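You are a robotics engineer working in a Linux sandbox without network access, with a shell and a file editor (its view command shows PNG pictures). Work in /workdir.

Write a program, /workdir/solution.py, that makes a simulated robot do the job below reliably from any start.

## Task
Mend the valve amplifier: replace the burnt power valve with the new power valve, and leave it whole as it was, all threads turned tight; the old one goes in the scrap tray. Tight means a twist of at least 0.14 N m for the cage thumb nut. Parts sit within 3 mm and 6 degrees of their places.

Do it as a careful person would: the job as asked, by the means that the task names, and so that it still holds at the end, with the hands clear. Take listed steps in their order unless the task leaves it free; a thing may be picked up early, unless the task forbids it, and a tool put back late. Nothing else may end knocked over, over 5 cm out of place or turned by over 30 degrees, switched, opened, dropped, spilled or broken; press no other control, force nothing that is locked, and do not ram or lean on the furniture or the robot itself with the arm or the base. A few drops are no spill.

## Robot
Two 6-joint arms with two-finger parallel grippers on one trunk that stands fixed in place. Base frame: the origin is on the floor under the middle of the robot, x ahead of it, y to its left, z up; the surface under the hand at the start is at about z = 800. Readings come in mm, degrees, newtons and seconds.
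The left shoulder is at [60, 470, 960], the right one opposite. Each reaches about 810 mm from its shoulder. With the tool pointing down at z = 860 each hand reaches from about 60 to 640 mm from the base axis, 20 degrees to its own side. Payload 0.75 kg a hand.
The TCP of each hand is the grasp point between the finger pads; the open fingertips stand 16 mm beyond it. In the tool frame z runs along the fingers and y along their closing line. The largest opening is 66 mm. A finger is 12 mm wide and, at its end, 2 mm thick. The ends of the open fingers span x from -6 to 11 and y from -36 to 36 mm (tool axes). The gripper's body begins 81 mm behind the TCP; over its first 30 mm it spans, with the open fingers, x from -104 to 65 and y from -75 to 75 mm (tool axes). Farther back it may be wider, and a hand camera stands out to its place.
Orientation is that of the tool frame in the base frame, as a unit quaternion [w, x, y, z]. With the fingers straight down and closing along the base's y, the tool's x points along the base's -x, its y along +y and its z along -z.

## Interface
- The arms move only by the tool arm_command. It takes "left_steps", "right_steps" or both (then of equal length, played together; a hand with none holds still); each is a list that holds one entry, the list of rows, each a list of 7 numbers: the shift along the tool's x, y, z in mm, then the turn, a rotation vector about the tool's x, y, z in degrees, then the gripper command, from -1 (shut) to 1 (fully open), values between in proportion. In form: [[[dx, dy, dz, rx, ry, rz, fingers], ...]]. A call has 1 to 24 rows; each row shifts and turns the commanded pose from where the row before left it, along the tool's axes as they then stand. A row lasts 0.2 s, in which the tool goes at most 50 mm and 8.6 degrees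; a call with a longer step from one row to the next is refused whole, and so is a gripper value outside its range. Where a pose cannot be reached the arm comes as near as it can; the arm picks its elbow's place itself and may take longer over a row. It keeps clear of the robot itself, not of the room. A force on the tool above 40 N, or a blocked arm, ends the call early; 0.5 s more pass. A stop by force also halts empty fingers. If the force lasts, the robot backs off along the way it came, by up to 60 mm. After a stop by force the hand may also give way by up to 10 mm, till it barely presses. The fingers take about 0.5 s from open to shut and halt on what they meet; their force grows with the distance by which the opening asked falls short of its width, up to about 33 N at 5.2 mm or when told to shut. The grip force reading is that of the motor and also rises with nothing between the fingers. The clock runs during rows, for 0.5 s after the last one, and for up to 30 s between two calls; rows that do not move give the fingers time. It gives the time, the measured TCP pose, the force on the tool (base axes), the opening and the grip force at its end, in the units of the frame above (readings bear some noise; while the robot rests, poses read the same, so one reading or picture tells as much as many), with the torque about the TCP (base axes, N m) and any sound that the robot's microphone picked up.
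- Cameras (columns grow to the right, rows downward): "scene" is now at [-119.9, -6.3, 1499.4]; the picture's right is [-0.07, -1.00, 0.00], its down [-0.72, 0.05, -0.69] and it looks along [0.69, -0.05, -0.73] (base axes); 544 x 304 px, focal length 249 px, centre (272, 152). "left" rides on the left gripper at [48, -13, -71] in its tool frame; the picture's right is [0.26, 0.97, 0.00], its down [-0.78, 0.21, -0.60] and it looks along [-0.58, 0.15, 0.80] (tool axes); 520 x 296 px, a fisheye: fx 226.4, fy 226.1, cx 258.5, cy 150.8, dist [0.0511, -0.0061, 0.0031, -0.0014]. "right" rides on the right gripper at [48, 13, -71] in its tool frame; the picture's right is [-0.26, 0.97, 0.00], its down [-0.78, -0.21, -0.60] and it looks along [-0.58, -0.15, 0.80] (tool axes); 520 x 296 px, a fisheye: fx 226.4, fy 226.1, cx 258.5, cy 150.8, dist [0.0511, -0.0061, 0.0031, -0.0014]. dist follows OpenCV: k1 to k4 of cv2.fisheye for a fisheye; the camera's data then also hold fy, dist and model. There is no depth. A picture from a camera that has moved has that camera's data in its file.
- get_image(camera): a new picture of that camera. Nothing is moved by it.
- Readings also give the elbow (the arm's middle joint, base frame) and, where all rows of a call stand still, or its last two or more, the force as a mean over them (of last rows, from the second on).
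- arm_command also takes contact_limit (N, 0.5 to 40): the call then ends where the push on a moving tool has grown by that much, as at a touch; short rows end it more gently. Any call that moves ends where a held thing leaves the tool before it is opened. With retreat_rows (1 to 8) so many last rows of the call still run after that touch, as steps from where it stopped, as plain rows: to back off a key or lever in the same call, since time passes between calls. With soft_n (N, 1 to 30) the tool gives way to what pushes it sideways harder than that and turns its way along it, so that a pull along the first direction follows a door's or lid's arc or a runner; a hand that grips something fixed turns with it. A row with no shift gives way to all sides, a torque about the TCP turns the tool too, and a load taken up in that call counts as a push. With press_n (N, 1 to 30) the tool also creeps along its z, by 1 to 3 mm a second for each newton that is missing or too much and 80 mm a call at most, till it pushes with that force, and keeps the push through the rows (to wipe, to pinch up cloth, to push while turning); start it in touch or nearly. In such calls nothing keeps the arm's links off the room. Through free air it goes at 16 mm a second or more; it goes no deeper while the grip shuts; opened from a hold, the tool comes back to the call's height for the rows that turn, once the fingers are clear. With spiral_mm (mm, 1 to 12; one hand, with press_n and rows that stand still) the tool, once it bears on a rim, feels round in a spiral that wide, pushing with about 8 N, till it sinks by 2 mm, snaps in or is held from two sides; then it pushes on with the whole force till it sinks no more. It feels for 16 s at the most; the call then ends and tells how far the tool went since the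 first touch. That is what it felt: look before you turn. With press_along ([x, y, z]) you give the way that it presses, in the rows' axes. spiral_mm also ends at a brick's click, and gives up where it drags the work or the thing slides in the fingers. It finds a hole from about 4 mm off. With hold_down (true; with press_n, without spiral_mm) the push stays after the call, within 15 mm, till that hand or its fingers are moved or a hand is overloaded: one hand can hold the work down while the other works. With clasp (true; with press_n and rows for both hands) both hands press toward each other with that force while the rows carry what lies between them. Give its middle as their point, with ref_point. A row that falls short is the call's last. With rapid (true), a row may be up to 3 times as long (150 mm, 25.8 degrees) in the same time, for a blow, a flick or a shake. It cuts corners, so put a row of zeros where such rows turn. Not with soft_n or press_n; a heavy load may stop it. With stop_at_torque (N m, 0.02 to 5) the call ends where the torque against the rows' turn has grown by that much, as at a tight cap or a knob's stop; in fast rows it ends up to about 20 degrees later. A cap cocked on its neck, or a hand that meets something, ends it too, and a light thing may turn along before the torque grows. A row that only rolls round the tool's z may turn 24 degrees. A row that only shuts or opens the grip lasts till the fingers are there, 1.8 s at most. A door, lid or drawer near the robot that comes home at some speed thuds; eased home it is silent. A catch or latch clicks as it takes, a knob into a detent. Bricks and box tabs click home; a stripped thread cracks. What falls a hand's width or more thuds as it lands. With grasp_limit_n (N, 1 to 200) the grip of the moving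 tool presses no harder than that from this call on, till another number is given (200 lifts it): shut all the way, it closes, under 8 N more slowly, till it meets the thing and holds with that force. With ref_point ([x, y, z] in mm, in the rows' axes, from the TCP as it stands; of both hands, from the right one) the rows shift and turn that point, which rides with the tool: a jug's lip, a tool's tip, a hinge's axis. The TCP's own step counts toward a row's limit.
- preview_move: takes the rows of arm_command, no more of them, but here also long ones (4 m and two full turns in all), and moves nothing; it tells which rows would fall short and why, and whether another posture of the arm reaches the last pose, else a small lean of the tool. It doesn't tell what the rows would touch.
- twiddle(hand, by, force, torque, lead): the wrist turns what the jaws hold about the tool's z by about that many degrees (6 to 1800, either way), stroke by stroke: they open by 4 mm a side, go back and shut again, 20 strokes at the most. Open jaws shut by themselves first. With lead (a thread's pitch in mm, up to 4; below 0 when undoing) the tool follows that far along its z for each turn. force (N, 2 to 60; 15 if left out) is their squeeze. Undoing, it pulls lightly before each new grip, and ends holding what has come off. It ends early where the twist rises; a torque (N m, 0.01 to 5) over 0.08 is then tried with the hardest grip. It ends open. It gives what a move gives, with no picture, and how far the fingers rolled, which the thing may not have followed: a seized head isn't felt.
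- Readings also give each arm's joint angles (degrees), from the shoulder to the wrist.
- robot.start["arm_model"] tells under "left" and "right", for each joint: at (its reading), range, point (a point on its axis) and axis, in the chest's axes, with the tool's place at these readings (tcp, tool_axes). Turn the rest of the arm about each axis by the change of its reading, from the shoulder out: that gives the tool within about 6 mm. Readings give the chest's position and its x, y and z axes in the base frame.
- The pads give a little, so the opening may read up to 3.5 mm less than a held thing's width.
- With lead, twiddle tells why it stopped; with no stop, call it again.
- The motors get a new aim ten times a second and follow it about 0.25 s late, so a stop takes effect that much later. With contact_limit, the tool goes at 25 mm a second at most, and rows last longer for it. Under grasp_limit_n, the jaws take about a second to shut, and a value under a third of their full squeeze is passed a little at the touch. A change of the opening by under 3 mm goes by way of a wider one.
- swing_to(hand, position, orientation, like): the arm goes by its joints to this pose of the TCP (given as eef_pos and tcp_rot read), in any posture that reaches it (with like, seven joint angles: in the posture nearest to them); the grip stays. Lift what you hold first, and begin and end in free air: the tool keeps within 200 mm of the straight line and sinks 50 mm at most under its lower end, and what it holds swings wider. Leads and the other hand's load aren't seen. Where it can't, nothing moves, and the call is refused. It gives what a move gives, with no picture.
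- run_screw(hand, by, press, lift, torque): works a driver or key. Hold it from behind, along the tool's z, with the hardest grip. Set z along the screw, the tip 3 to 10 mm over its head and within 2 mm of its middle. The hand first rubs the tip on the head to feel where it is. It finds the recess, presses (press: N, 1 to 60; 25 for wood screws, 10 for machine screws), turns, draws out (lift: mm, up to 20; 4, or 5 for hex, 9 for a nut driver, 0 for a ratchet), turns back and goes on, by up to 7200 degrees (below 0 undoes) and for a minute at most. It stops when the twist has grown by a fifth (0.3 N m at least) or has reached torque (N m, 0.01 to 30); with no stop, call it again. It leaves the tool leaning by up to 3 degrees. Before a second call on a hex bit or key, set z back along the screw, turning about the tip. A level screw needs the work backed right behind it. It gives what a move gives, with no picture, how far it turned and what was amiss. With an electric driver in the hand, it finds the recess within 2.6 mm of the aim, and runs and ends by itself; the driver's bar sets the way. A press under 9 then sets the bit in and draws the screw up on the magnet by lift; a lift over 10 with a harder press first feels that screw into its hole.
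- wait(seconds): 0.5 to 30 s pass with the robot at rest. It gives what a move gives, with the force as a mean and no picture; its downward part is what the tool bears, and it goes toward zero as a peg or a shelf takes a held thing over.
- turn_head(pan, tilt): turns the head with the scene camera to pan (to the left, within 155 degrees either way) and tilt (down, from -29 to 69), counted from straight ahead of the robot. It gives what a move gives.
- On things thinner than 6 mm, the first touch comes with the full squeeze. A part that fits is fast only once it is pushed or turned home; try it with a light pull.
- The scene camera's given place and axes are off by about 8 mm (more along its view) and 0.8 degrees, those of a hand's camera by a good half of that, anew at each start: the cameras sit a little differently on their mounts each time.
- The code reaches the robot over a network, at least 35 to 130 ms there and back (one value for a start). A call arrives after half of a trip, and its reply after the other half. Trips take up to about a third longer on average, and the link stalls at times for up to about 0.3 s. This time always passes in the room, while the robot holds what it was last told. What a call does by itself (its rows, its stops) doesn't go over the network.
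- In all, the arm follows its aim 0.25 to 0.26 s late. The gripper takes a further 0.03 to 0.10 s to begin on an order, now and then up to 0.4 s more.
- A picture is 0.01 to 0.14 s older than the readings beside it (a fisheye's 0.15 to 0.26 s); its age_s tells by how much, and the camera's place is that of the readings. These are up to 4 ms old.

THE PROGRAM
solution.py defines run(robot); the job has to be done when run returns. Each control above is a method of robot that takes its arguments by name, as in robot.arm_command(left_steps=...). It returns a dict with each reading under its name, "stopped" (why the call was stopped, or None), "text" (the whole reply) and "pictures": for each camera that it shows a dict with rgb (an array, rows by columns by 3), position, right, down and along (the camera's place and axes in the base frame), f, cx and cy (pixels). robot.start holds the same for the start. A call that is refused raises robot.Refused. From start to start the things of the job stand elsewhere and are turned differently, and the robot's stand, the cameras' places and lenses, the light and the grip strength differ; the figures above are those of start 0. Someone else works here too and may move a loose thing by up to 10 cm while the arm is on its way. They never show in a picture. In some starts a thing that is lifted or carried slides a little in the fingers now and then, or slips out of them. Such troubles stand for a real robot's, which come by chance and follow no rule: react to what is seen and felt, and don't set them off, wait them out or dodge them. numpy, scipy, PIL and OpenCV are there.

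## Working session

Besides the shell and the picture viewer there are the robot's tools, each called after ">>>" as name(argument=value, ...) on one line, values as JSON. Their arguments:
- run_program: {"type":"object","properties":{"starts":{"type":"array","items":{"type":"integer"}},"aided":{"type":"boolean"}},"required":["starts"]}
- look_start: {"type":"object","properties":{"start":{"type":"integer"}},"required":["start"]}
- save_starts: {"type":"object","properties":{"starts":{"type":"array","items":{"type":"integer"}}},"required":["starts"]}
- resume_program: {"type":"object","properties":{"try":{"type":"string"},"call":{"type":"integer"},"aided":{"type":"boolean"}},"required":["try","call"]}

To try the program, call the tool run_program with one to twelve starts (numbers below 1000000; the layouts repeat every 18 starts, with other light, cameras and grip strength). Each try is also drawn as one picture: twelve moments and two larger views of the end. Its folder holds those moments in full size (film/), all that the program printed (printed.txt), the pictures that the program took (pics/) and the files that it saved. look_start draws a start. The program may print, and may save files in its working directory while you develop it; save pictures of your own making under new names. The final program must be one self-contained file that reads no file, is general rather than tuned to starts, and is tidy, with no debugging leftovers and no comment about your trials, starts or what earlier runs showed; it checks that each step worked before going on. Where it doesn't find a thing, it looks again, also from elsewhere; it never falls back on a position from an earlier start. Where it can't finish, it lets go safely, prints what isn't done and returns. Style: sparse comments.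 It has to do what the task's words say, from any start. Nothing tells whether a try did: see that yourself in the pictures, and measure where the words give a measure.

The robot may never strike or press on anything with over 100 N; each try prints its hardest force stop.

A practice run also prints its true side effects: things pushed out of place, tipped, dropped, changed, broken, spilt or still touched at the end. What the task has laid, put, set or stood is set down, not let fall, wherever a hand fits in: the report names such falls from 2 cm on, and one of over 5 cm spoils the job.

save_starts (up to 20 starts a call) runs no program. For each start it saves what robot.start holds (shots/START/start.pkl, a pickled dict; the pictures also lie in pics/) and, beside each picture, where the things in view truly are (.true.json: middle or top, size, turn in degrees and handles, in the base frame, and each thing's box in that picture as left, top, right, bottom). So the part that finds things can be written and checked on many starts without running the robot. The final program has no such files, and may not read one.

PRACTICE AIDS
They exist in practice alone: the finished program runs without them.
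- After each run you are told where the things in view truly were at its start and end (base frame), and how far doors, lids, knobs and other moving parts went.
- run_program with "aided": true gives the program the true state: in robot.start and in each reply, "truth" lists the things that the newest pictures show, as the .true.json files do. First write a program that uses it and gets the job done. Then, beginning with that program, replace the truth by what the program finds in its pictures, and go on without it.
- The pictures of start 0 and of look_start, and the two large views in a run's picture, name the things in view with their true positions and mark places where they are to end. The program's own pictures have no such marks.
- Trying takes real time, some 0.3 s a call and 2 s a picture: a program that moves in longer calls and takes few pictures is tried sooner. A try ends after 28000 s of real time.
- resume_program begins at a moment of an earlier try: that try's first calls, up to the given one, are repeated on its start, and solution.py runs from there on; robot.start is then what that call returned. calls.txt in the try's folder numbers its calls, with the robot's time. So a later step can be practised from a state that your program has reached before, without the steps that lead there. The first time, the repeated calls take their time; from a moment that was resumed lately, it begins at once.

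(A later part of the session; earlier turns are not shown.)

```bash
cd /workdir; grep '==' runs/056_start1502/notes.txt | cut -c1-50 | head -16; sed 's/  */ /g' runs/056_start1502/notes.txt | cut -c1-175 | awk '/step 7/{p=1} p' | head -75
```

```text
== [0] t=0 step 0 find the amplifier
== [55] t=130 step 1 find the scrap tray
== [61] t=142 step 2 find the new valve
== [73] t=176 step 3 take a thumb nut off
== [222] t=495 step 4 take a thumb nut off
== [319] t=737 step 5 lift the cage off
== [343] t=780 step 6 tell which valve is burnt
== [345] t=784 step 7 put the burnt valve in the t
== [349] t=791 step 7 put the burnt valve in the t
== [392] t=882 step 8 fit the new valve
== [450] t=976 step 9 put the cage back
== [583] t=1182 step 9 put the cage back
== [758] t=1436 step 9 put the cage back
== [918] t=1669 step 9 put the cage back
== [1056] t=1869 step 9 put the cage back
== [1182] t=2055 step 9 put the cage back
== [345] t=784 step 7 put the burnt valve in the tray
 [347] look left 74 0.65 tool [-103.94 -139.47 906.11] amp T[1.28 0.31 0. ]/[ 0. 0. -0.4]
 [347] check !! Trouble('the scrap tray is not where it was') m 0.86 [np.float64(0.06), np.float64(0.82)]
 [347] tray_is_filled !! Trouble('the scrap tray is not where it was')
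 [349] recover() -> None
== [349] t=791 step 7 put the burnt valve in the tray
 [351] look left 62 0.56 tool [-129.79 -109.76 954.51] amp T[1.42 0.38 0. ]/[ 0. 0. -0.3]
 [353] look left 85 0.74 tool [ -90.56 -139.42 896.31] amp T[1.47 0.49 0. ]/[ 0. 0. -0.4]
 [355] look left 73 0.99 tool [ -10.42 -123.61 897.25] amp T[1.43 0.54 0. ]/[ 0. 0. -0.3]
 [355] confirm(scrap tray) -> True T=T[ -33.71 -200.61 808.29]/[ 0. -0. 90.1]
 [355] find(scrap tray) -> None T=T[ -33.71 -200.61 808.29]/[ 0. -0. 90.1]
 [357] look left 68 0.93 tool [ -7.2 -113.78 910.17] amp T[1.37 0.38 0. ]/[ 0. 0. -0.3]
 [357] check(scrap tray ) -> None T=T[ -33.72 -200.78 808.29]/[-0. -0. 90.2] fit 77 0.87 slid 0.91 [0.56 0. ] m 0.81
 [357] tray_is_filled() -> False
 [357] plan(burnt valve scrap tray) -> (right T[-2.48 0. 56.38]/[ 0. 130. 0.] T[ 1.21 -26.61 855.5 ]/[ 0. -0. 22.2] 1.00) T=T[ 1.21 -26.61 855.5 ]/[ 0. 0. -0.3]
 [363] look right 38 0.46 tool [-36.32 -40.75 940.79] amp T[1.37 0.38 0. ]/[ 0. 0. -0.3]
 [363] check(burnt valve ) -> None T=T[ 4.93 -27.3 855.5 ]/[ 0. -0. 22.2] fit 5 0.04 slid 0.38 [3.76 0. ] m 0.71
 [370] look right 53 0.64 tool [ -1.43 -30.22 915.01] amp T[ 3.06 -3.84 0. ]/[0. 0. 1.3]
 [370] check(burnt valve 1.50) -> None T=T[ 5.38 -26.69 855.5 ]/[ 0. 0. 23.8] fit 13 0.08 slid 0.44 [5.11 0. ] m 0.69
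 [373] close(burnt valve right) -> None held=T[-2.27 -0.01 56.65]/[ -0.1 129.7 0.5] F [1.6 5. 2.1] o 23.9
 [375] SOUND pop
 [377] look right 43 0.57 tool [ 2.29 -27.62 937. ] amp T[ 3.13 -3.61 0. ]/[0. 0. 1.3]
 [377] check_held(burnt valve) -> held=T[-0.22 0.36 54.14]/[ 0. 128.4 0.7] F [ 0.4 0.8 -0.6] o 23.9 fit 21 0.16 slid 0.41 [4.17 1.31]
 [380] look right 0 0.0 tool [ -31.18 -213.99 843.22] amp T[ 3.13 -3.61 0. ]/[0. 0. 1.3]
 [380] check_held(burnt valve) -> held=T[ 1.12 0.9 54.06]/[ 0.2 129.5 0.9] F [-1.2 -0.4 0. ] o 23.9 fit 52 0.33 slid 0.65 [0.69 1.07]
 [380] check(scrap tray ) -> None T=T[ -40.26 -201.06 808.32]/[ 0. -0. 89.5] fit 29 0.26 slid 0.8 [6.48 0.68] m 0.34
 [383] look right 0 0.0 tool [ -39.66 -215.29 834.93] amp T[ 3.13 -3.61 0. ]/[0. 0. 1.3]
 [383] check_held(burnt valve) -> held=T[ 1.1 0.99 54.06]/[ 0.2 129.5 0.9] F [-0.5 -0.8 -1. ] o 23.9 fit 88 0.62 slid 0.61 [0.15 0.08]
 [387] lower(burnt valve 8) -> 5.36 held=T[ 1.1 0.99 54.06]/[ 0.2 129.5 0.9] F [-1.6 -2.7 7.8] o 23.9
 [388] put(burnt valve scrap tray 0.00) -> right T=T[ -39.92 -161.59 828. ]/[ 71.1 70.5 -68.7]
 [392] look right 28 0.64 tool [-130.07 -210.38 909.5 ] amp T[ 3.13 -3.61 0. ]/[0. 0. 1.3]
 [392] check(scrap tray ) -> None T=T[ -32.97 -198.96 808.32]/[ 0. -0. 89.8] fit 14 0.17 slid 0.64 [7.67 0.26] m 0.38
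 [392] tray_is_filled() -> True
== [392] t=882 step 8 fit the new valve
 [392] plan(new valve amplifier) -> (right T[-6. 0. 53.3]/[ 0. 90. 0.] T[ 95.8 -154.62 827.14]/[14.1 98.8 8.9] 1.00) T=T[ 95.8 -154.62 827.14]/[ 1.1 99.7 -2.1]
 [395] look right 0 0.0 tool [ 155.32 -168.61 856.03] amp T[ 3.13 -3.61 0. ]/[0. 0. 1.3]
 [395] check(new valve ) -> None T=T[ 97.86 -157.05 827.11]/[13.7 98.9 9.4] fit 20 0.21 slid 0.54 [1.64 6.1 ] m 0.68
 [401] look right 0 0.0 tool [ 153.06 -161.5 831.19] amp T[ 3.13 -3.61 0. ]/[0. 0. 1.3]
 [401] check(new valve 1.50) -> None T=T[ 97.94 -157.1 827.03]/[13.8 98.9 9.3] fit 49 0.49 slid 0.51 [0.44 0.58] m 0.66
 [406] close(new valve right) -> None held=T[-5.72 -0. 53.05]/[-0.1 90.1 -0. ] F [-0.5 -0.7 1. ] o 25.5
 [409] look right 0 0.0 tool [ 151.07 -161.5 841.74] amp T[ 3.13 -3.61 0. ]/[0. 0. 1.3]
 [409] check_held(new valve) -> held=T[-5.74 -0.01 53.11]/[-0.1 90.1 -0. ] F [-2. -1. -0.3] o 25.5 fit 69 0.61 slid 0.64 [0.46 0.25]
 [412] look right 13 0.27 tool [ -1.92 -33.3 930.89] amp T[ 3.13 -3.61 0. ]/[0. 0. 1.3]
 [412] check_held(new valve) -> held=T[-5.74 -0.01 53.11]/[-0.1 90.1 -0. ] F [ 0.1 -0.8 -0.7] o 25.5 fit 43 0.32 slid 0.37 [2.03 0.37]
 [414] look right 28 0.48 tool [ -1.91 -32.4 924.98] amp T[ 3.13 -3.61 0. ]/[0. 0. 1.3]
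 [414] check_held(new valve) -> held=T[-5.74 -0.01 53.11]/[-0.1 90.1 -0. ] F [ 0.3 -1.3 0.9] o 25.5 fit 33 0.21 slid 0.3 [1.53 0.45]
 [420] lower(new valve 15) -> 15.57 held=T[-5.74 -0.01 53.11]/[-0.1 90.1 -0. ] F [ 0.9 -0.6 8.4] o 25.3
 [420] goes_in(new valve 11) -> False held=T[-5.74 -0.01 53.11]/[-0.1 90.1 -0. ]
 [422] look right 28 0.48 tool [ -2.18 -32.5 924.28] amp T[ 3.13 -3.61 0. ]/[0. 0. 1.3]
 [422] check_held(new valve) -> held=T[-5.74 -0.01 53.11]/[-0.1 90.1 -0. ] F [0. 3.5 0.4] o 25.3 fit 33 0.23 slid 0.34 [1.31 0.78]
 [425] lower(new valve 15) -> 15.70 held=T[-5.74 -0.01 53.11]/[-0.1 90.1 -0. ] F [-1.3 -3.6 8.4] o 25.3
 [425] goes_in(new valve 11) -> False held=T[-5.74 -0.01 53.11]/[-0.1 90.1 -0. ]
 [427] look right 30 0.52 tool [ 0.62 -31.45 924.48] amp T[ 3.13 -3.61 0. ]/[0. 0. 1.3]
 [427] check_held(new valve) -> held=T[-5.74 -0.01 53.11]/[-0.1 90.1 -0. ] F [-0.2 1.3 -1. ] o 25.3 fit 39 0.28 slid 0.32 [1.09 0.74]
 [431] lower(new valve 15) -> 15.75 held=T[-5.74 -0.01 53.11]/[-0.1 90.1 -0. ] F [-1.3 -5.2 7. ] o 25.3
 [431] goes_in(new valve 11) -> False held=T[-5.74 -0.01 53.11]/[-0.1 90.1 -0. ]
 [435] look right 27 0.47 tool [ -3.13 -32.87 925.84] amp T[ 3.13 -3.61 0. ]/[0. 0. 1.3]
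 [435] check_held(new valve) -> held=T[-5.74 -0.01 53.11]/[-0.1 90.1 -0. ] F [ 0.8 1.7 -0.9] o 25.3 fit 37 0.27 slid 0.29 [1.25 0.68]
 [444] SOUND snap
 [447] lower(new valve 15) -> 3.40 held=T[-5.74 -0.01 53.11]/[-0.1 90.1 -0. ] F [-6.1 -7.1 8. ] o 25.3
 [447] goes_in(new valve 11) -> True held=T[-5.74 -0.01 53.11]/[-0.1 90.1 -0. ]
 [448] put(new valve amplifier 11) -> right T=T[ 3.73 -30.61 855.5 ]/[ 0. 0. 16.3]
 [450] look right 10 0.13 tool [-38.85 -39.71 911.29] amp T[ 3.13 -3.61 0. ]/[0. 0. 1.3]
 [450] check(new valve ) -> None T=T[ 1.36 -29.42 855.5 ]/[-0. 0. 16.3] fit 5 0.04 slid 0.23 [2.63 0. ] m 0.4
== [450] t=976 step 9 put the cage back
 [450] plan(cage amplifier) -> (left T[ 0. -3.3 84. ]/[127.3 127.3 0. ] T[ 5.97 180.27 808.38]/[ 0. -0. 89.9] 1.00) T=T[ 5.97 180.27 808.38]/[ 0. -0. 89.9]
 [454] look left 0 0.0 tool [ 9.19 180.85 930.81] amp T[ 3.13 -3.61 0. ]/[0. 0. 1.3]
 [454] check(cage ) -> None T=T[ 6.02 179.55 808.38]/[ 0. -0. 90.3] fit 253 0.67 slid 0.7 [0.38 0.42] m 0.7
 [458] look left 0 0.0 tool [ 9.01 179.09 899.15] amp T[ 3.13 -3.61 0. ]/[0. 0. 1.3]
 [458] check(cage 1.50) -> None T=T[ 5.91 179.54 808.47]/[ 0. -0. 90.] fit 255 0.58 slid 0.58 [0.08 0.14] m 0.63
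 [464] close(cage left) -> None held=T[ 0.01 -3.63 84.11]/[-127.1 -127.3 0.1] F [ 0.1 -0.2 -0.3] o 51.3
 [467] look left 0 0.0 tool [ 6.75 181.45 900.89] amp T[ 3.13 -3.61 0. ]/[0. 0. 1.3]
 [467] check_held(cage) -> held=T[ 0.08 -3.55 83.88]/[-127.1 -127.3 0.1] F [ 2. -0.6 -1.4] o 51.3 fit 239 0.56 slid 0.58 [0.5 0.1]
 [469] look left 0 0.0 tool [ 2.24 -8.07 1031.82] amp T[ 3.13 -3.61 0. ]/[0. 0. 1.3]
 [469] check_held(cage) -> held=T[ 0.08 -3.49 83.61]/[-127.1 -127.3 0. ] F [ 1.8 -3.6 1. ] o 51.3 fit 257 0.62 slid 0.62 [0.26 0.1 ]
```

```bash
cd /workdir; sed 's/  */ /g' runs/056_start1635/notes.txt | cut -c1-165 | awk '/step 11/{p=1} p' | head -36
```

```text
== [528] t=1212 step 11 screw a thumb nut on tight
 [528] plan(thumb nut amplifier) -> (left T[ 0. 0. 21.6]/[ 0. 180. 0.] T[ 37.9 86.29 852.71]/[ 0. 0. -104.8] 1.00) T=T[ 37.9 86.29 852.71]/[ 0. 0. -89.8]
 [534] look left 83 0.7 tool [ 38.78 87.99 915.28] amp T[ 0.86 -0.34 0. ]/[0. 0. 0.2]
 [534] check(thumb nut ) -> None T=T[ 38.09 86.39 852.71]/[ -0. 0. -104.8] fit 26 0.81 slid 0.88 [0.43 0. ] m 0.77
 [541] look left 100 0.79 tool [ 38.4 87.15 878.64] amp T[ 1.06 -0.29 0. ]/[0. 0. 0.3]
 [541] check(thumb nut 1.50) -> None T=T[ 38.2 86.29 852.71]/[ -0. 0. -104.7] fit 39 0.91 slid 0.91 [0.07 0. ] m 0.76
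 [548] close(thumb nut left) -> None held=T[ 0.16 -0. 22.55]/[ -0. -180. 0.1] F [ 0.8 -0.4 -0.6] o 20.7
 [550] look left 102 0.81 tool [ 37.71 86.92 888.14] amp T[ 1.15 -0.4 0. ]/[0. 0. 0.2]
 [550] check_held(thumb nut) -> held=T[-0.1 0.07 21.42]/[ -0. 180. -0.1] F [-0.4 1.1 -1.9] o 20.7 fit 26 0.68 slid 0.95 [1.04 0.16]
 [559] hop(left) -> True
 [560] look left 82 0.99 tool [ 1.4 87.76 893.73] amp T[ 1.22 -0.38 0. ]/[0. 0. 0.2]
 [560] check_held(thumb nut) -> held=T[-0.09 0.07 21.42]/[ -0. 180. -0.1] F [ 1.1 -0.5 0.5] o 20.7 fit 32 0.82 slid 0.82 [0.03 0.27]
 [562] look left 85 0.99 tool [ 0.61 87.8 888.34] amp T[ 1.15 -0.52 0. ]/[0. 0. 0.3]
 [562] check_held(thumb nut) -> held=T[-0.1 0.08 21.42]/[ -0. 180. -0.1] F [ 1.8 -2.1 -0.2] o 20.7 fit 33 0.85 slid 0.84 [0.15 0.15]
 [566] lower(thumb nut 4) -> 3.51 held=T[-0.1 0.08 21.42]/[ -0. 180. -0.1] F [-0.4 1.2 9.5] o 20.7
 [567] put(thumb nut amplifier 0.00) -> left T=T[ 0.72 87.48 861.1 ]/[ 0. 0. -89.7]
 [568] look left 82 0.95 tool [ 1.49 86.97 886.12] amp T[ 1.01 -0.46 0. ]/[0. 0. 0.3]
 [568] centre_on !! Trouble('the thumb nut is not on its stud')
 [570] recover() -> None
== [570] t=1280 step 11 screw a thumb nut on tight
 [573] look left 72 0.71 tool [ -51.6 207.83 1016.61] amp T[ 0.9 -0.46 0. ]/[0. 0. 0.4]
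 [575] look left 54 0.84 tool [-87.74 220.48 952.83] amp T[ 1.01 -0.55 0. ]/[0. 0. 0.3]
 [577] look left 71 0.88 tool [-89.71 295.92 952.87] amp T[ 0.99 -0.63 0. ]/[0. 0. 0.4]
 [579] look left 127 0.96 tool [-141.72 61.2 946.92] amp T[ 1.01 -0.59 0. ]/[0. 0. 0.3]
 [581] look left 28 0.76 tool [ 39.63 176.84 946.82] amp T[ 1.04 -0.45 0. ]/[0. 0. 0.3]
 [583] look left 114 0.97 tool [118.94 121.41 947.22] amp T[ 1. -0.34 0. ]/[0. 0. 0.3]
 [587] look right 47 0.81 tool [ -26.88 -307.83 978.21] amp T[ 0.86 -0.31 0. ]/[0. 0. 0.3]
 [589] look right 41 0.91 tool [ 106.3 -298.43 949.39] amp T[ 0.77 -0.35 0. ]/[0. 0. 0.3]
 [591] look right 2 0.2 tool [ 109.16 -485.05 946.28] amp T[ 0.77 -0.35 0. ]/[0. 0. 0.3]
 [594] look right 109 0.88 tool [-144.99 6.91 974.7 ] amp T[ 0.71 -0.17 0. ]/[0. 0. 0.3]
 [596] look right 102 0.9 tool [-170.53 -5.18 951.98] amp T[0.74 0.03 0. ]/[0. 0. 0.3]
 [598] look right 105 0.97 tool [-107.66 78.52 913.88] amp T[0.89 0.14 0. ]/[0. 0. 0.3]
 [600] look right 77 0.91 tool [-179.19 -154.09 953.25] amp T[0.87 0.23 0. ]/[0. 0. 0.3]
 [604] look left 48 0.96 tool [182.15 210.08 989.05] amp T[1.04 0.05 0. ]/[0. 0. 0.3]
 [606] look left 110 0.94 tool [118.42 121.14 946.78] amp T[0.95 0.02 0. ]/[0. 0. 0.3]
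 [609] look right 64 0.84 tool [ -28.33 -129.08 975.77] amp T[1.02 0.17 0. ]/[0. 0. 0.3]
```

```bash
cd /workdir; grep -h calibrated runs/056_start1502/notes.txt runs/055_start1350/notes.txt | sed 's/  */ /g'; sed 's/  */ /g' runs/056_start1502/notes.txt | cut -c1-150 | awk '/step 7/{exit} /look right|== |confirm/' | head -30; echo ...; sed 's/  */ /g' runs/056_start1502/notes.txt | awk '/step 9/{p=1} p' | grep 'lower\|look' | cut -c1-130 | awk 'NR<30 || NR%40==0' | head -44
```

```text
 [29] calibrated left [-2.41 -0.21 0.14 1.21 3.27 -3.54] [-363.51 -78.05 1.03] [ 1.78 1.12 -5.42] [-0.02 0.09 -0.07]
 [55] calibrated right [-1.72 -0.02 0.29 -0.33 -0.01 1.67] [-375.4 -83.74 5.91] [ 2.02 -3.55 -1.43] [-0.18 0.66 0.66]
 [32] calibrated left [-0.56 -0.24 0.17 0.41 1.1 -1.86] [-355.34 -77.47 -1.12] [ 0.07 0.25 -9.84] [-0.24 -0.1 -0.28]
 [57] calibrated right [ 0.44 -0.04 -0.09 -1.49 -0.9 -0.43] [-361.58 -78.48 0.83] [-9.6 0.97 6.2 ] [ 0.27 -0.46 0.02]
== [0] t=0 step 0 find the amplifier
== [55] t=130 step 1 find the scrap tray
 [57] look right 51 0.89 tool [ -87.03 -114.63 949.72] amp T[-2.77 -2.18 0. ]/[ 0. 0. -0.1]
 [59] look right 56 1.0 tool [-105.78 -158.58 901.19] amp T[-2.74 -2.23 0. ]/[ 0. 0. -0.1]
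 [61] look right 33 0.67 tool [ -11.2 -156.86 912.52] amp T[-2.75 -2.29 0. ]/[ 0. 0. -0.1]
 [61] confirm(scrap tray) -> True T=T[ -40.81 -203.68 808.3 ]/[-0. -0. 90.2]
== [61] t=142 step 2 find the new valve
 [63] look right 53 0.95 tool [ -87.73 -115.51 951.91] amp T[-2.78 -2.26 0. ]/[ 0. 0. -0.1]
 [65] look right 109 0.8 tool [ -32.69 -158.45 891.95] amp T[-2.07 -2.13 0. ]/[ 0. 0. -0.1]
 [67] look right 53 0.71 tool [ -8.64 -217.05 895.87] amp T[-2.22 -1.87 0. ]/[ 0. 0. -0.1]
 [67] confirm(new valve) -> False lost
 [69] look right 4 0.29 tool [ -59.1 -476.4 956.99] amp T[-2.22 -1.87 0. ]/[ 0. 0. -0.1]
 [71] look right 46 0.79 tool [ 86.3 -216.77 882.46] amp T[-2.32 -1.83 0. ]/[ 0. 0. -0.1]
 [73] look right 21 0.66 tool [ 154.32 -158.53 888.54] amp T[-2.32 -1.83 0. ]/[ 0. 0. -0.1]
 [73] confirm(new valve) -> True T=T[ 95.8 -154.62 827.14]/[ 1.1 99.7 -2.1]
== [73] t=176 step 3 take a thumb nut off
 [76] look right 56 0.73 tool [ -1.81 -90.01 916.37] amp T[-1.71 -1.1 0. ]/[0. 0. 0.1]
 [83] look right 71 0.85 tool [ -0.2 -87.11 884.31] amp T[-1.57 -0.34 0. ]/[0. 0. 0.1]
 [87] look right 70 0.84 tool [ -0.65 -87.09 879.12] amp T[-1.61 0.18 0. ]/[0. 0. 0.1]
 [95] look right 71 0.85 tool [ -1.49 -86.21 880.45] amp T[-1.46 0.57 0. ]/[0. 0. 0.]
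 [103] look right 70 0.84 tool [ -1.58 -86.58 881.34] amp T[-1.24 0.77 0. ]/[0. 0. 0.]
 [112] look right 68 0.83 tool [ -1.23 -86.81 881.96] amp T[-0.97 1.04 0. ]/[0. 0. 0.]
 [125] look right 71 0.86 tool [ -1.44 -86.75 881.87] amp T[-0.87 1.25 0. ]/[0. 0. 0.]
 [134] look right 67 0.83 tool [ -2.48 -87.84 880.21] amp T[-1.09 1.13 0. ]/[ 0. 0. -0.1]
 [143] look right 68 0.85 tool [ -2.37 -88.52 882.85] amp T[-1.16 1.03 0. ]/[ 0. 0. -0.1]
 [161] look right 67 0.81 tool [ -2.75 -87.76 881.08] amp T[-1.33 0.91 0. ]/[ 0. 0. -0.2]
 [179] look right 70 0.86 tool [ -2.39 -89.14 881.47] amp T[-1.35 0.82 0. ]/[ 0. 0. -0.3]
 [186] look right 73 0.86 tool [ -1.17 -86.16 887.85] amp T[-1.11 0.76 0. ]/[ 0. 0. -0.3]
 [205] look right 103 0.82 tool [ 34.73 -87.51 893.08] amp T[-0.7 0.68 0. ]/[ 0. 0. -0.2]
 [211] look right 106 0.85 tool [ 34.95 -87.24 881.71] amp T[-0.8 0.58 0. ]/[ 0. 0. -0.3]
...
 [454] look left 0 0.0 tool [ 9.19 180.85 930.81] amp T[ 3.13 -3.61 0. ]/[0. 0. 1.3]
 [458] look left 0 0.0 tool [ 9.01 179.09 899.15] amp T[ 3.13 -3.61 0. ]/[0. 0. 1.3]
 [467] look left 0 0.0 tool [ 6.75 181.45 900.89] amp T[ 3.13 -3.61 0. ]/[0. 0. 1.3]
 [469] look left 0 0.0 tool [ 2.24 -8.07 1031.82] amp T[ 3.13 -3.61 0. ]/[0. 0. 1.3]
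 [472] look left 4 0.12 tool [ 2.55 -6.79 951.36] amp T[ 3.13 -3.61 0. ]/[0. 0. 1.3]
 [475] lower(cage 13.20) -> 11.15 held=T[ 0.08 -3.45 83.48]/[-127.2 -127.3 -0. ] F [-0.4 0.8 12.2] o 51.3
 [480] look left 4 0.12 tool [ 3. -7.05 952.03] amp T[ 3.13 -3.61 0. ]/[0. 0. 1.3]
 [492] lower(cage 13.20) -> 11.18 held=T[ 0.07 -3.41 83.46]/[127.1 127.2 -0.3] F [ 1. -1. 10.] o 51.3
 [494] look left 6 0.19 tool [ 3.26 -8.33 951. ] amp T[ 3.13 -3.61 0. ]/[0. 0. 1.3]
 [501] lower(cage 13.20) -> 11.11 held=T[ 0.06 -3.39 83.43]/[127. 127.1 -0.4] F [-2.2 5.1 8.3] o 51.3
 [504] look left 5 0.17 tool [ 3.85 -4.96 950.43] amp T[ 3.13 -3.61 0. ]/[0. 0. 1.3]
 [513] lower(cage 13.20) -> 10.80 held=T[ 0.05 -3.37 83.37]/[127. 127. -0.4] F [-0.9 3.5 6.6] o 51.3
 [515] look left 3 0.11 tool [ 4.48 -6.8 951.72] amp T[ 3.13 -3.61 0. ]/[0. 0. 1.3]
 [521] lower(cage 13.20) -> 11.14 held=T[ 0.04 -3.37 83.33]/[127. 127.1 -0.3] F [ 0.8 -1.5 12.9] o 51.3
 [523] look left 4 0.12 tool [ 1.83 -7.34 950.56] amp T[ 3.13 -3.61 0. ]/[0. 0. 1.3]
 [527] lower(cage 13.20) -> 10.92 held=T[ 0.03 -3.37 83.32]/[127. 127. -0.4] F [-0.7 0. 14. ] o 51.3
 [530] look left 4 0.12 tool [ 3.42 -10.5 951.18] amp T[ 3.13 -3.61 0. ]/[0. 0. 1.3]
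 [540] lower(cage 13.20) -> 12.12 held=T[ 0.03 -3.37 83.31]/[126.9 127. -0.5] F [-1.3 3.5 8. ] o 51.3
 [543] look left 4 0.13 tool [ 2.94 -4.08 950.08] amp T[ 3.13 -3.61 0. ]/[0. 0. 1.3]
 [550] lower(cage 13.20) -> 10.91 held=T[ 0.05 -3.26 83.4 ]/[126.6 126.6 -1.1] F [ 0. -0.3 10.8] o 51.3
 [554] look left 9 0.31 tool [ 5.48 -9.03 950.96] amp T[ 3.13 -3.61 0. ]/[0. 0. 1.3]
 [556] lower(cage 13.20) -> 13.07 held=T[ 0.04 -3.22 83.39]/[126.6 126.6 -1.3] F [ 1. -3.3 14.6] o 51.3
 [559] look left 6 0.19 tool [ 0.92 -4.41 951.39] amp T[ 3.13 -3.61 0. ]/[0. 0. 1.3]
 [565] lower(cage 13.20) -> 10.89 held=T[ 0.1 -2.92 83.6 ]/[126.3 126.2 -2. ] F [ 1.5 -1. 12.2] o 51.3
 [568] look left 9 0.28 tool [ 1.26 -8.03 952.89] amp T[ 3.13 -3.61 0. ]/[0. 0. 1.3]
 [573] lower(cage 13.20) -> 10.94 held=T[ 0.08 -2.96 83.53]/[126.3 126.1 -2.1] F [ 0. 1.4 12.2] o 51.3
 [576] look left 2 0.07 tool [ 5.16 -5.23 951.98] amp T[ 3.13 -3.61 0. ]/[0. 0. 1.3]
 [581] lower(cage 13.20) -> 10.82 held=T[ 0.05 -2.98 83.44]/[126.3 126.1 -2.1] F [ 0.1 -0.7 7.9] o 51.3
 [585] look left 0 0.0 tool [ 4.87 -6.27 1041.73] amp T[ 3.13 -3.61 0. ]/[0. 0. 1.3]
 [659] lower(cage 13.20) -> 11.24 held=T[ 0.01 -2.92 83.24]/[125.9 125.8 -2.7] F [-0.9 -1.3 13.5] o 51.3
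 [916] lower(cage 13.20) -> 10.96 held=T[-0.02 -3.44 82.21]/[126.1 126.2 -1.7] F [-1.7 1.8 5.6] o 51.3
 [1122] lower(cage 13.20) -> 11.24 held=T[-0.03 -3.95 81.51]/[127.1 127.3 0.6] F [-0.7 0. 9.8] o 51.3
 [1340] look left 0 0.0 tool [ 2.3 -9.05 1026.25] amp T[ 3.13 -3.61 0. ]/[0. 0. 1.3]
 [1565] lower(cage 13.20) -> 11.01 held=T[ 0.02 -5.31 79.98]/[-124.3 -124.5 -6.7] F [ 0.3 -2. 14.1] o 51.3
 [1773] lower(cage 13.20) -> 10.07 held=T[-0. -5.27 79.58]/[-124.7 -124.7 -5.9] F [-0.4 1. 5.6] o 51.3
 [2005] lower(cage 13.20) -> 11.00 held=T[-0.02 -6.68 78.11]/[-121.3 -121.4 -12.6] F [ 0.8 -0.7 11.2] o 51.3
 [2249] lower(cage 13.20) -> 6.76 held=T[-0.13 -6.32 77.12]/[-121.2 -121.2 -12.7] F [-1.6 5. 6.2] o 51.3
 [2498] lower(cage 13.20) -> 8.15 held=T[ 0.03 -7.57 75.75]/[-118.9 -119. -16.6] F [ 0.8 1.4 10.6] o 51.3
```

```bash
cd /workdir; wc -l src/*.py; cat src/h_job.py
```

```text
   130 src/a_base.py
    52 src/b_cam.py
   278 src/c_fit.py
   178 src/d_things.py
   172 src/e_arm.py
   258 src/f_bench.py
   224 src/g_hands.py
   296 src/h_job.py
    40 src/x_arm0.py
    20 src/x_common.py
    26 src/x_exp1.py
    12 src/x_exp10.py
    26 src/x_exp11.py
    33 src/x_exp12.py
    19 src/x_exp13.py
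    24 src/x_exp14.py
     6 src/x_exp15.py
    15 src/x_exp16.py
    53 src/x_exp2.py
    29 src/x_exp3.py
    36 src/x_exp4.py
    26 src/x_exp5.py
    45 src/x_exp6.py
    43 src/x_exp7.py
    29 src/x_exp8.py
    12 src/x_exp9.py
    31 src/x_fault.py
   123 src/x_log.py
    30 src/x_old_things.py
    13 src/x_peck.py
    15 src/x_read.py
    27 src/x_survey.py
    24 src/x_survey2.py
     6 src/x_trace.py
  2351 total


def turned(T, turns=VALVE.turns[::2], cost=0.0):
    return [(T @ spin(turn), cost) for turn in turns]


def coloured(view, points, colour):
    """For each point, how much it shows the colour."""
    return likeness(sample(view.tone, view.project(points)[:, None])[:, 0] - view.cast, *np.float32(COLOURS[colour]))


class Job(Hands):
    def __init__(self, robot):
        super().__init__(robot)
        self.cage = Thing("cage", CAGE, pose(EZ * DECK))
        # A nut is taken so turned that the hand's camera and motor keep clear of the cage.
        self.nuts = [Thing("thumb nut", NUT, pose((0, y, FOOT), rot(EZ, -90 * np.sign(y)))) for y in STUDS]
        self.valves = [Thing("power valve", VALVE, pose((0, y, SEAT))) for y in SOCKETS]
        self.tray, self.new = Thing("scrap tray", TRAY), Thing("new valve", VALVE)
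        self.things += [self.cage, self.tray, self.new] + self.nuts + self.valves
        self.old = None

    def steps(self):
        return ([("find the amplifier", self.locate), ("find the scrap tray", partial(self.find, self.tray)),
                 ("find the new valve", partial(self.find, self.new))] +
                [("take a thumb nut off", partial(self.unscrew, nut)) for nut in self.nuts] +
                [("lift the cage off", self.park_cage), ("tell which valve is burnt", self.tell_valves),
                 ("put the burnt valve in the tray", self.scrap), ("fit the new valve", self.fit_valve),
                 ("put the cage back", self.fit_cage)] +
                [("screw a thumb nut on tight", partial(self.screw, nut)) for nut in self.nuts])

    def locate(self):
        for arm in self.arms:
            for roll in (0, 40, -40, 80):
                arm.swing(arm.home + roll * np.eye(6)[5])
                if arm.learn_fingers(arm.picture()):
                    break
            else:
                raise Lost(f"the {arm.side} camera doesn't show the fingers")
        for pan, tilt in ((5, 50), (25, 55), (-20, 55), (0, 40), (0, 62)):
            self.robot.turn_head(pan=pan, tilt=tilt)
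            T = find_board(View(self.robot.get_image(camera="scene")["pictures"]["scene"]))
            if T is not None:
                break
        else:
            raise Lost("the amplifier is not in sight")
        for arm in self.arms:
            arm.nominal_stand = inv(T)
        for arm in self.arms:
            self.calibrate(arm)

    def spots(self, thing):
        """A base and the goals on it where a thing can wait, with a good gap to the other loose things."""
        if thing.shape is NUT:
            spots = [(pose((x, 0, DECK - FOOT)) @ thing.home, cost) for x, cost in ((36, 0), (58, 0.5), (-30, 1))]
            if thing.now[2, 2] > 0.9:
                return self.amp, [goal for T, cost in spots for goal in turned(T, (0, 20, -20), cost)]
            # A tipped nut is set upright, or else on its side with its top facing away from the cage, for another grip.
            rests = [(spin(yaw), 0) for yaw in range(0, 360, 30)]
            for yaw in range(-180, 180, 30):
                rests += turned(spin(yaw - 150 * np.sign(thing.home[1, 3])) @ NUT.rests[1], (0, 180), 3 + abs(yaw) / 10)
            return self.amp, [(T @ rest, cost + more) for T, cost in spots for rest, more in rests]
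        if thing.shape is CAGE:
            places = [(5, y, BOARD) for y in (180, 205)] + [(0, y, BENCH) for y in (-340, -390, -440)]
            spots, turns = [(pose(p, rot(EZ, yaw)), 0) for p in places for yaw in (90, -90)], [0]
        else:
            places = [(x, y, BOARD) for x in (-45, 50) for y in (-215, 200)]
            places += [(x, y, BENCH) for x in (-45, 50) for y in (-335, -420)]
            spots = [(pose(p, rot(EZ, 180 + yaw)) @ VALVE.rests[1], abs(yaw) / 60) for p in places for yaw in range(-90, 91, 30)]
            turns = VALVE.turns[::2]
        loose = Obstacles([HOLDER] + self.hulls(thing, self.board))
        gaps = [loose.distance(apply(T, thing.shell)).min() for T, _ in spots]
        return self.board, [goal for (T, cost), gap in zip(spots, gaps) if gap > 15 for goal in turned(T, turns, cost + 30 / gap)]

    def set_aside(self, thing):
        """Puts a held thing in a free spot; if need be just as it is held."""
        base, goals = self.spots(thing)
        held = pose(R=(inv(base.T) @ thing.now)[:3, :3])
        as_held = [(pose(T[:3, 3]) @ held, cost) for T, cost in goals]
        as_held = [(raised(T, -self.height(thing, base.T @ T)), cost) for T, cost in as_held]
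        self.leave(thing, self.put(thing, base, goals) or self.put(thing, base, as_held) or self.let_down(thing))

    def leave(self, thing, arm):
        self.withdraw(arm)
        self.check(thing, self.look(arm))

    def fetch(self, thing):
        """Sets aside a thing that lies awkwardly. A valve that no grip reaches is first rolled, best toward the robot."""
        ways = []
        if thing.shape is not NUT and abs(thing.T[2, 2]) < 0.7:
            across = unit(np.cross(thing.T[:3, 2], EZ))
            ways = sorted([across, -across] * 6, key=lambda way: way[0])
        while not (plan := self.plan(thing, *self.spots(thing), thing.shape.grips + thing.shape.spares)):
            while ways and not self.roll(thing, ways[0]):
                ways = [way for way in ways if way @ ways[0] < 0]
            if not ways:
                thing.astray = True
                raise Trouble(f"the {thing.name} is out of reach")
            ways.pop(0)
        self.pick(thing, plan)

    def move(self, thing, base, goals, entry=0.0):
        """Takes a thing to one of the goals. Where one grip won't do, sets it aside for another."""
        if base.astray:
            self.find(base)
        if thing.astray:
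            self.find(thing)
        if thing.arm is None and (plan := self.plan(thing, base, goals, thing.shape.grips)):
            self.pick(thing, plan)
        if thing.arm is None:
            self.fetch(thing)
        elif arm := self.put(thing, base, goals, entry):
            return arm
        self.set_aside(thing)
        raise Trouble(f"the {thing.name} needs another grip")

    def rise(self, nut):
        """How high a nut stands over the cage's foot; None if it is not on its stud."""
        if nut.astray:
            self.find(nut)
        return None if nut.arm else self.over_home(nut, nut.T)

    def centre_on(self, nut, arm, expected):
        """Measures a nut's rise, and sets the fingers round it."""
        view = self.look(arm)
        T = raised(self.amp.T @ nut.home, expected)
        found = fit([(view, self.scenery(view, nut))], NUT.solids, T, T[:3, 3], spread((0.5, 0.5, 3), 0.03), (6, 4, 3, 2.5))
        if found.share < 0.35:
            nut.astray = True
            raise Trouble("the thumb nut is not on its stud")
        nut.T = found.T
        arm.move(nut.T @ NUT.grips[0][0], 5, 0.7)
        return nut.T[2, 3] - FOOT

    def strokes(self, arm, way, count, pinch=17.0):
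        """Turns a nut by strokes as long as the cage allows. A slight pinch slips once the nut bears."""
        loose, tight = 27 / 33 - 1, pinch / 33 - 1
        turns = [-15.5] + [-15.5, -15.2, 0, 15.2, 15.5, 15.3, 0, -15.3] * count + [0] * 4
        turns[-6:-4] = 7.7, 0.1
        jaws = [loose] + ([loose] + [tight] * 4 + [loose] * 3) * count + [loose] * 4
        arm.send([arm.command @ spin(way * turn) for turn in turns], jaws, grasp_limit_n=200)

    def comes_off(self, nut, arm):
        arm.grip(0)
        start = arm.tool
        for height in (3, 6, 9):
            arm.lean_on(raised(start, height))
            if arm.force[2] < -6:
                arm.lean_on(start)
                arm.grip(27)
                return False
            if arm.tool[2, 3] > start[2, 3] + 3:
                break
        nut.T = arm.tool @ inv(start) @ nut.T
        self.close(nut, arm)
        return True

    def reach_stud(self, nut):
        grip, obstacles = NUT.grips[0][0], self.obstacles(nut)
        nut.T = raised(self.amp.T @ nut.home, self.rise(nut))
        costs = [self.effort(arm, nut.T @ grip, NUT, obstacles, 0.4) + 0.2 * (not arm.out) for arm in self.arms]
        if min(costs) == np.inf:
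            raise Lost("a thumb nut is out of reach")
        arm = self.arms[int(np.argmin(costs))]
        self.reach(nut, arm, grip, 0.4)
        return arm

    def unscrew(self, nut):
        if self.rise(nut) is not None:
            arm = self.reach_stud(nut)
            before, rise = -np.inf, self.centre_on(nut, arm, self.rise(nut))
            for _ in range(12):
                if (rise > 4.7 or 3.5 < rise < before + 0.2) and self.comes_off(nut, arm):
                    break
                count = int(np.clip((5.3 - rise) / RISE, 4, 15))
                self.strokes(arm, -1, count)
                before, rise = rise, self.centre_on(nut, arm, min(rise + RISE * count, 5.3))
            else:
                raise Trouble("the thumb nut does not come off")
        self.leave(nut, self.move(nut, *self.spots(nut)))

    def screw(self, nut):
        loose = self.rise(nut) is None
        arm = self.move(nut, self.amp, [(raised(nut.home, 4.4), 0)]) if loose else self.reach_stud(nut)
        rise = self.centre_on(nut, arm, nut.T[2, 3] - FOOT)
        if loose and rise < -1:
            nut.T = self.amp.T @ nut.home @ NUT.rests[2]
            raise Trouble("the thumb nut is upside down")
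        for _ in range(12):
            if rise < 1.8 and self.tighten(arm):
                self.centre_on(nut, arm, 0)
                return self.withdraw(arm)
            count = int(np.clip((rise - 0.5) / RISE, 5, 15))
            self.strokes(arm, 1, count, 17 if rise > 2 else 18.5)
            rise = self.centre_on(nut, arm, max(rise - RISE * count, 0))
        raise Trouble("the thumb nut does not get tight")

    def tighten(self, arm):
        """Strokes with the full grip, till the twist is well over what is asked, also less what stays when let go."""
        middle, twist = arm.command, 0.0
        for needed in (0.25, 0.25, 0.22, 0.2):
            arm.send([middle @ spin(-12)] * 2)
            arm.grip(0)
            for turn in range(-8, 13, 4):
                arm.send([middle @ spin(turn)] * 2)
                twist = arm.torque[2]
                if twist > 0.28:
                    break
            arm.grip(27)
            twist -= max(arm.torque[2], 0)
            if not 0.08 < twist < needed:
                break
        arm.send([middle] * 2)
        return twist >= needed

    def park_cage(self):
        self.leave(self.cage, self.move(self.cage, *self.spots(self.cage)))

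    def tell_valves(self):
        """A burnt valve has a white top."""
        seen = []
        for _ in range(4):
            view = self.peek(apply(self.amp.T, EZ * (SEAT + 60)), 200, seen)
            seen.append(view.T[:3, 2])
            white = [coloured(view, apply(valve.T, ring(5, 76)), "white").mean() for valve in self.valves]
            if abs(white[0] - white[1]) > 0.4:
                self.old = self.valves[int(np.argmax(white))]
                self.old.name, self.old.shape = "burnt valve", BURNT
                return
        raise Lost("neither valve looks burnt")

    def tray_is_filled(self):
        view = self.peek(apply(self.tray.T, self.tray.centre), 220, but=self.tray)
        self.check(self.tray, view)
        points = apply(self.tray.T, list(itertools.product(range(-48, 49, 4), range(-32, 33, 4), [14])))
        rays = view.rays(view.project(points))
        seen = view.shows(view.project(points)) & np.isinf([s.hit(view.T[:3, 3], rays) for s in view.hand]).all(0)
        return (seen & (coloured(view, points, "smoke") > 0.5)).sum() > 30

    def scrap(self):
        lying = [pose(EZ * 4, rot(EZ, yaw + end)) @ VALVE.rests[1] for yaw in (0, 20, -20) for end in (0, 180)]
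        if self.tray.astray:
            self.find(self.tray)
        if self.old.arm or not self.tray_is_filled() or self.over_home(self.old, self.old.T) is not None:
            self.withdraw(self.move(self.old, self.tray, [goal for T in lying for goal in turned(T)]))
            if not self.tray_is_filled():
                self.old.astray = True
                raise Trouble("the burnt valve is not in the tray")

    def fit_valve(self):
        self.new.home = self.old.home
        self.leave(self.new, self.move(self.new, self.amp, turned(self.new.home), 11))

    def fit_cage(self):
        self.leave(self.cage, self.move(self.cage, self.amp, [(self.cage.home, 0)], 9.2))

    def recover(self):
        """Takes stock of the hands after a trouble, and draws them clear."""
        for arm in self.arms:
            if arm.out:
                arm.settle()
                for thing in self.things:
                    if thing.arm is arm and abs(arm.opening - thing.shape.width) > 4:
                        thing.T, thing.arm, thing.astray = raised(thing.now, -self.height(thing, thing.now)), None, True
                self.withdraw(arm)

    def attempt(self, step):
        for count in range(1, ATTEMPTS + 1):
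            try:
                if count > 1:
                    self.recover()
                return step()
            except (Trouble, self.robot.Refused) as trouble:
                if count == ATTEMPTS:
                    raise
                print(f"Trying again, as {trouble}.")

    def finish(self):
        self.recover()
        for thing in self.things:
            if thing.arm:
                self.set_aside(thing)
        for arm in self.arms:
            self.park(arm)


def run(robot):
    job = Job(robot)
    steps = job.steps() + [("draw the hands clear", job.finish)]
    while steps:
        try:
            job.attempt(steps[0][1])
            steps.pop(0)
        except Exception as reason:
            print(f"Giving up, as {reason}. Not done: {'; '.join(name for name, _ in steps)}.")
            steps = steps[1:][-1:]
```

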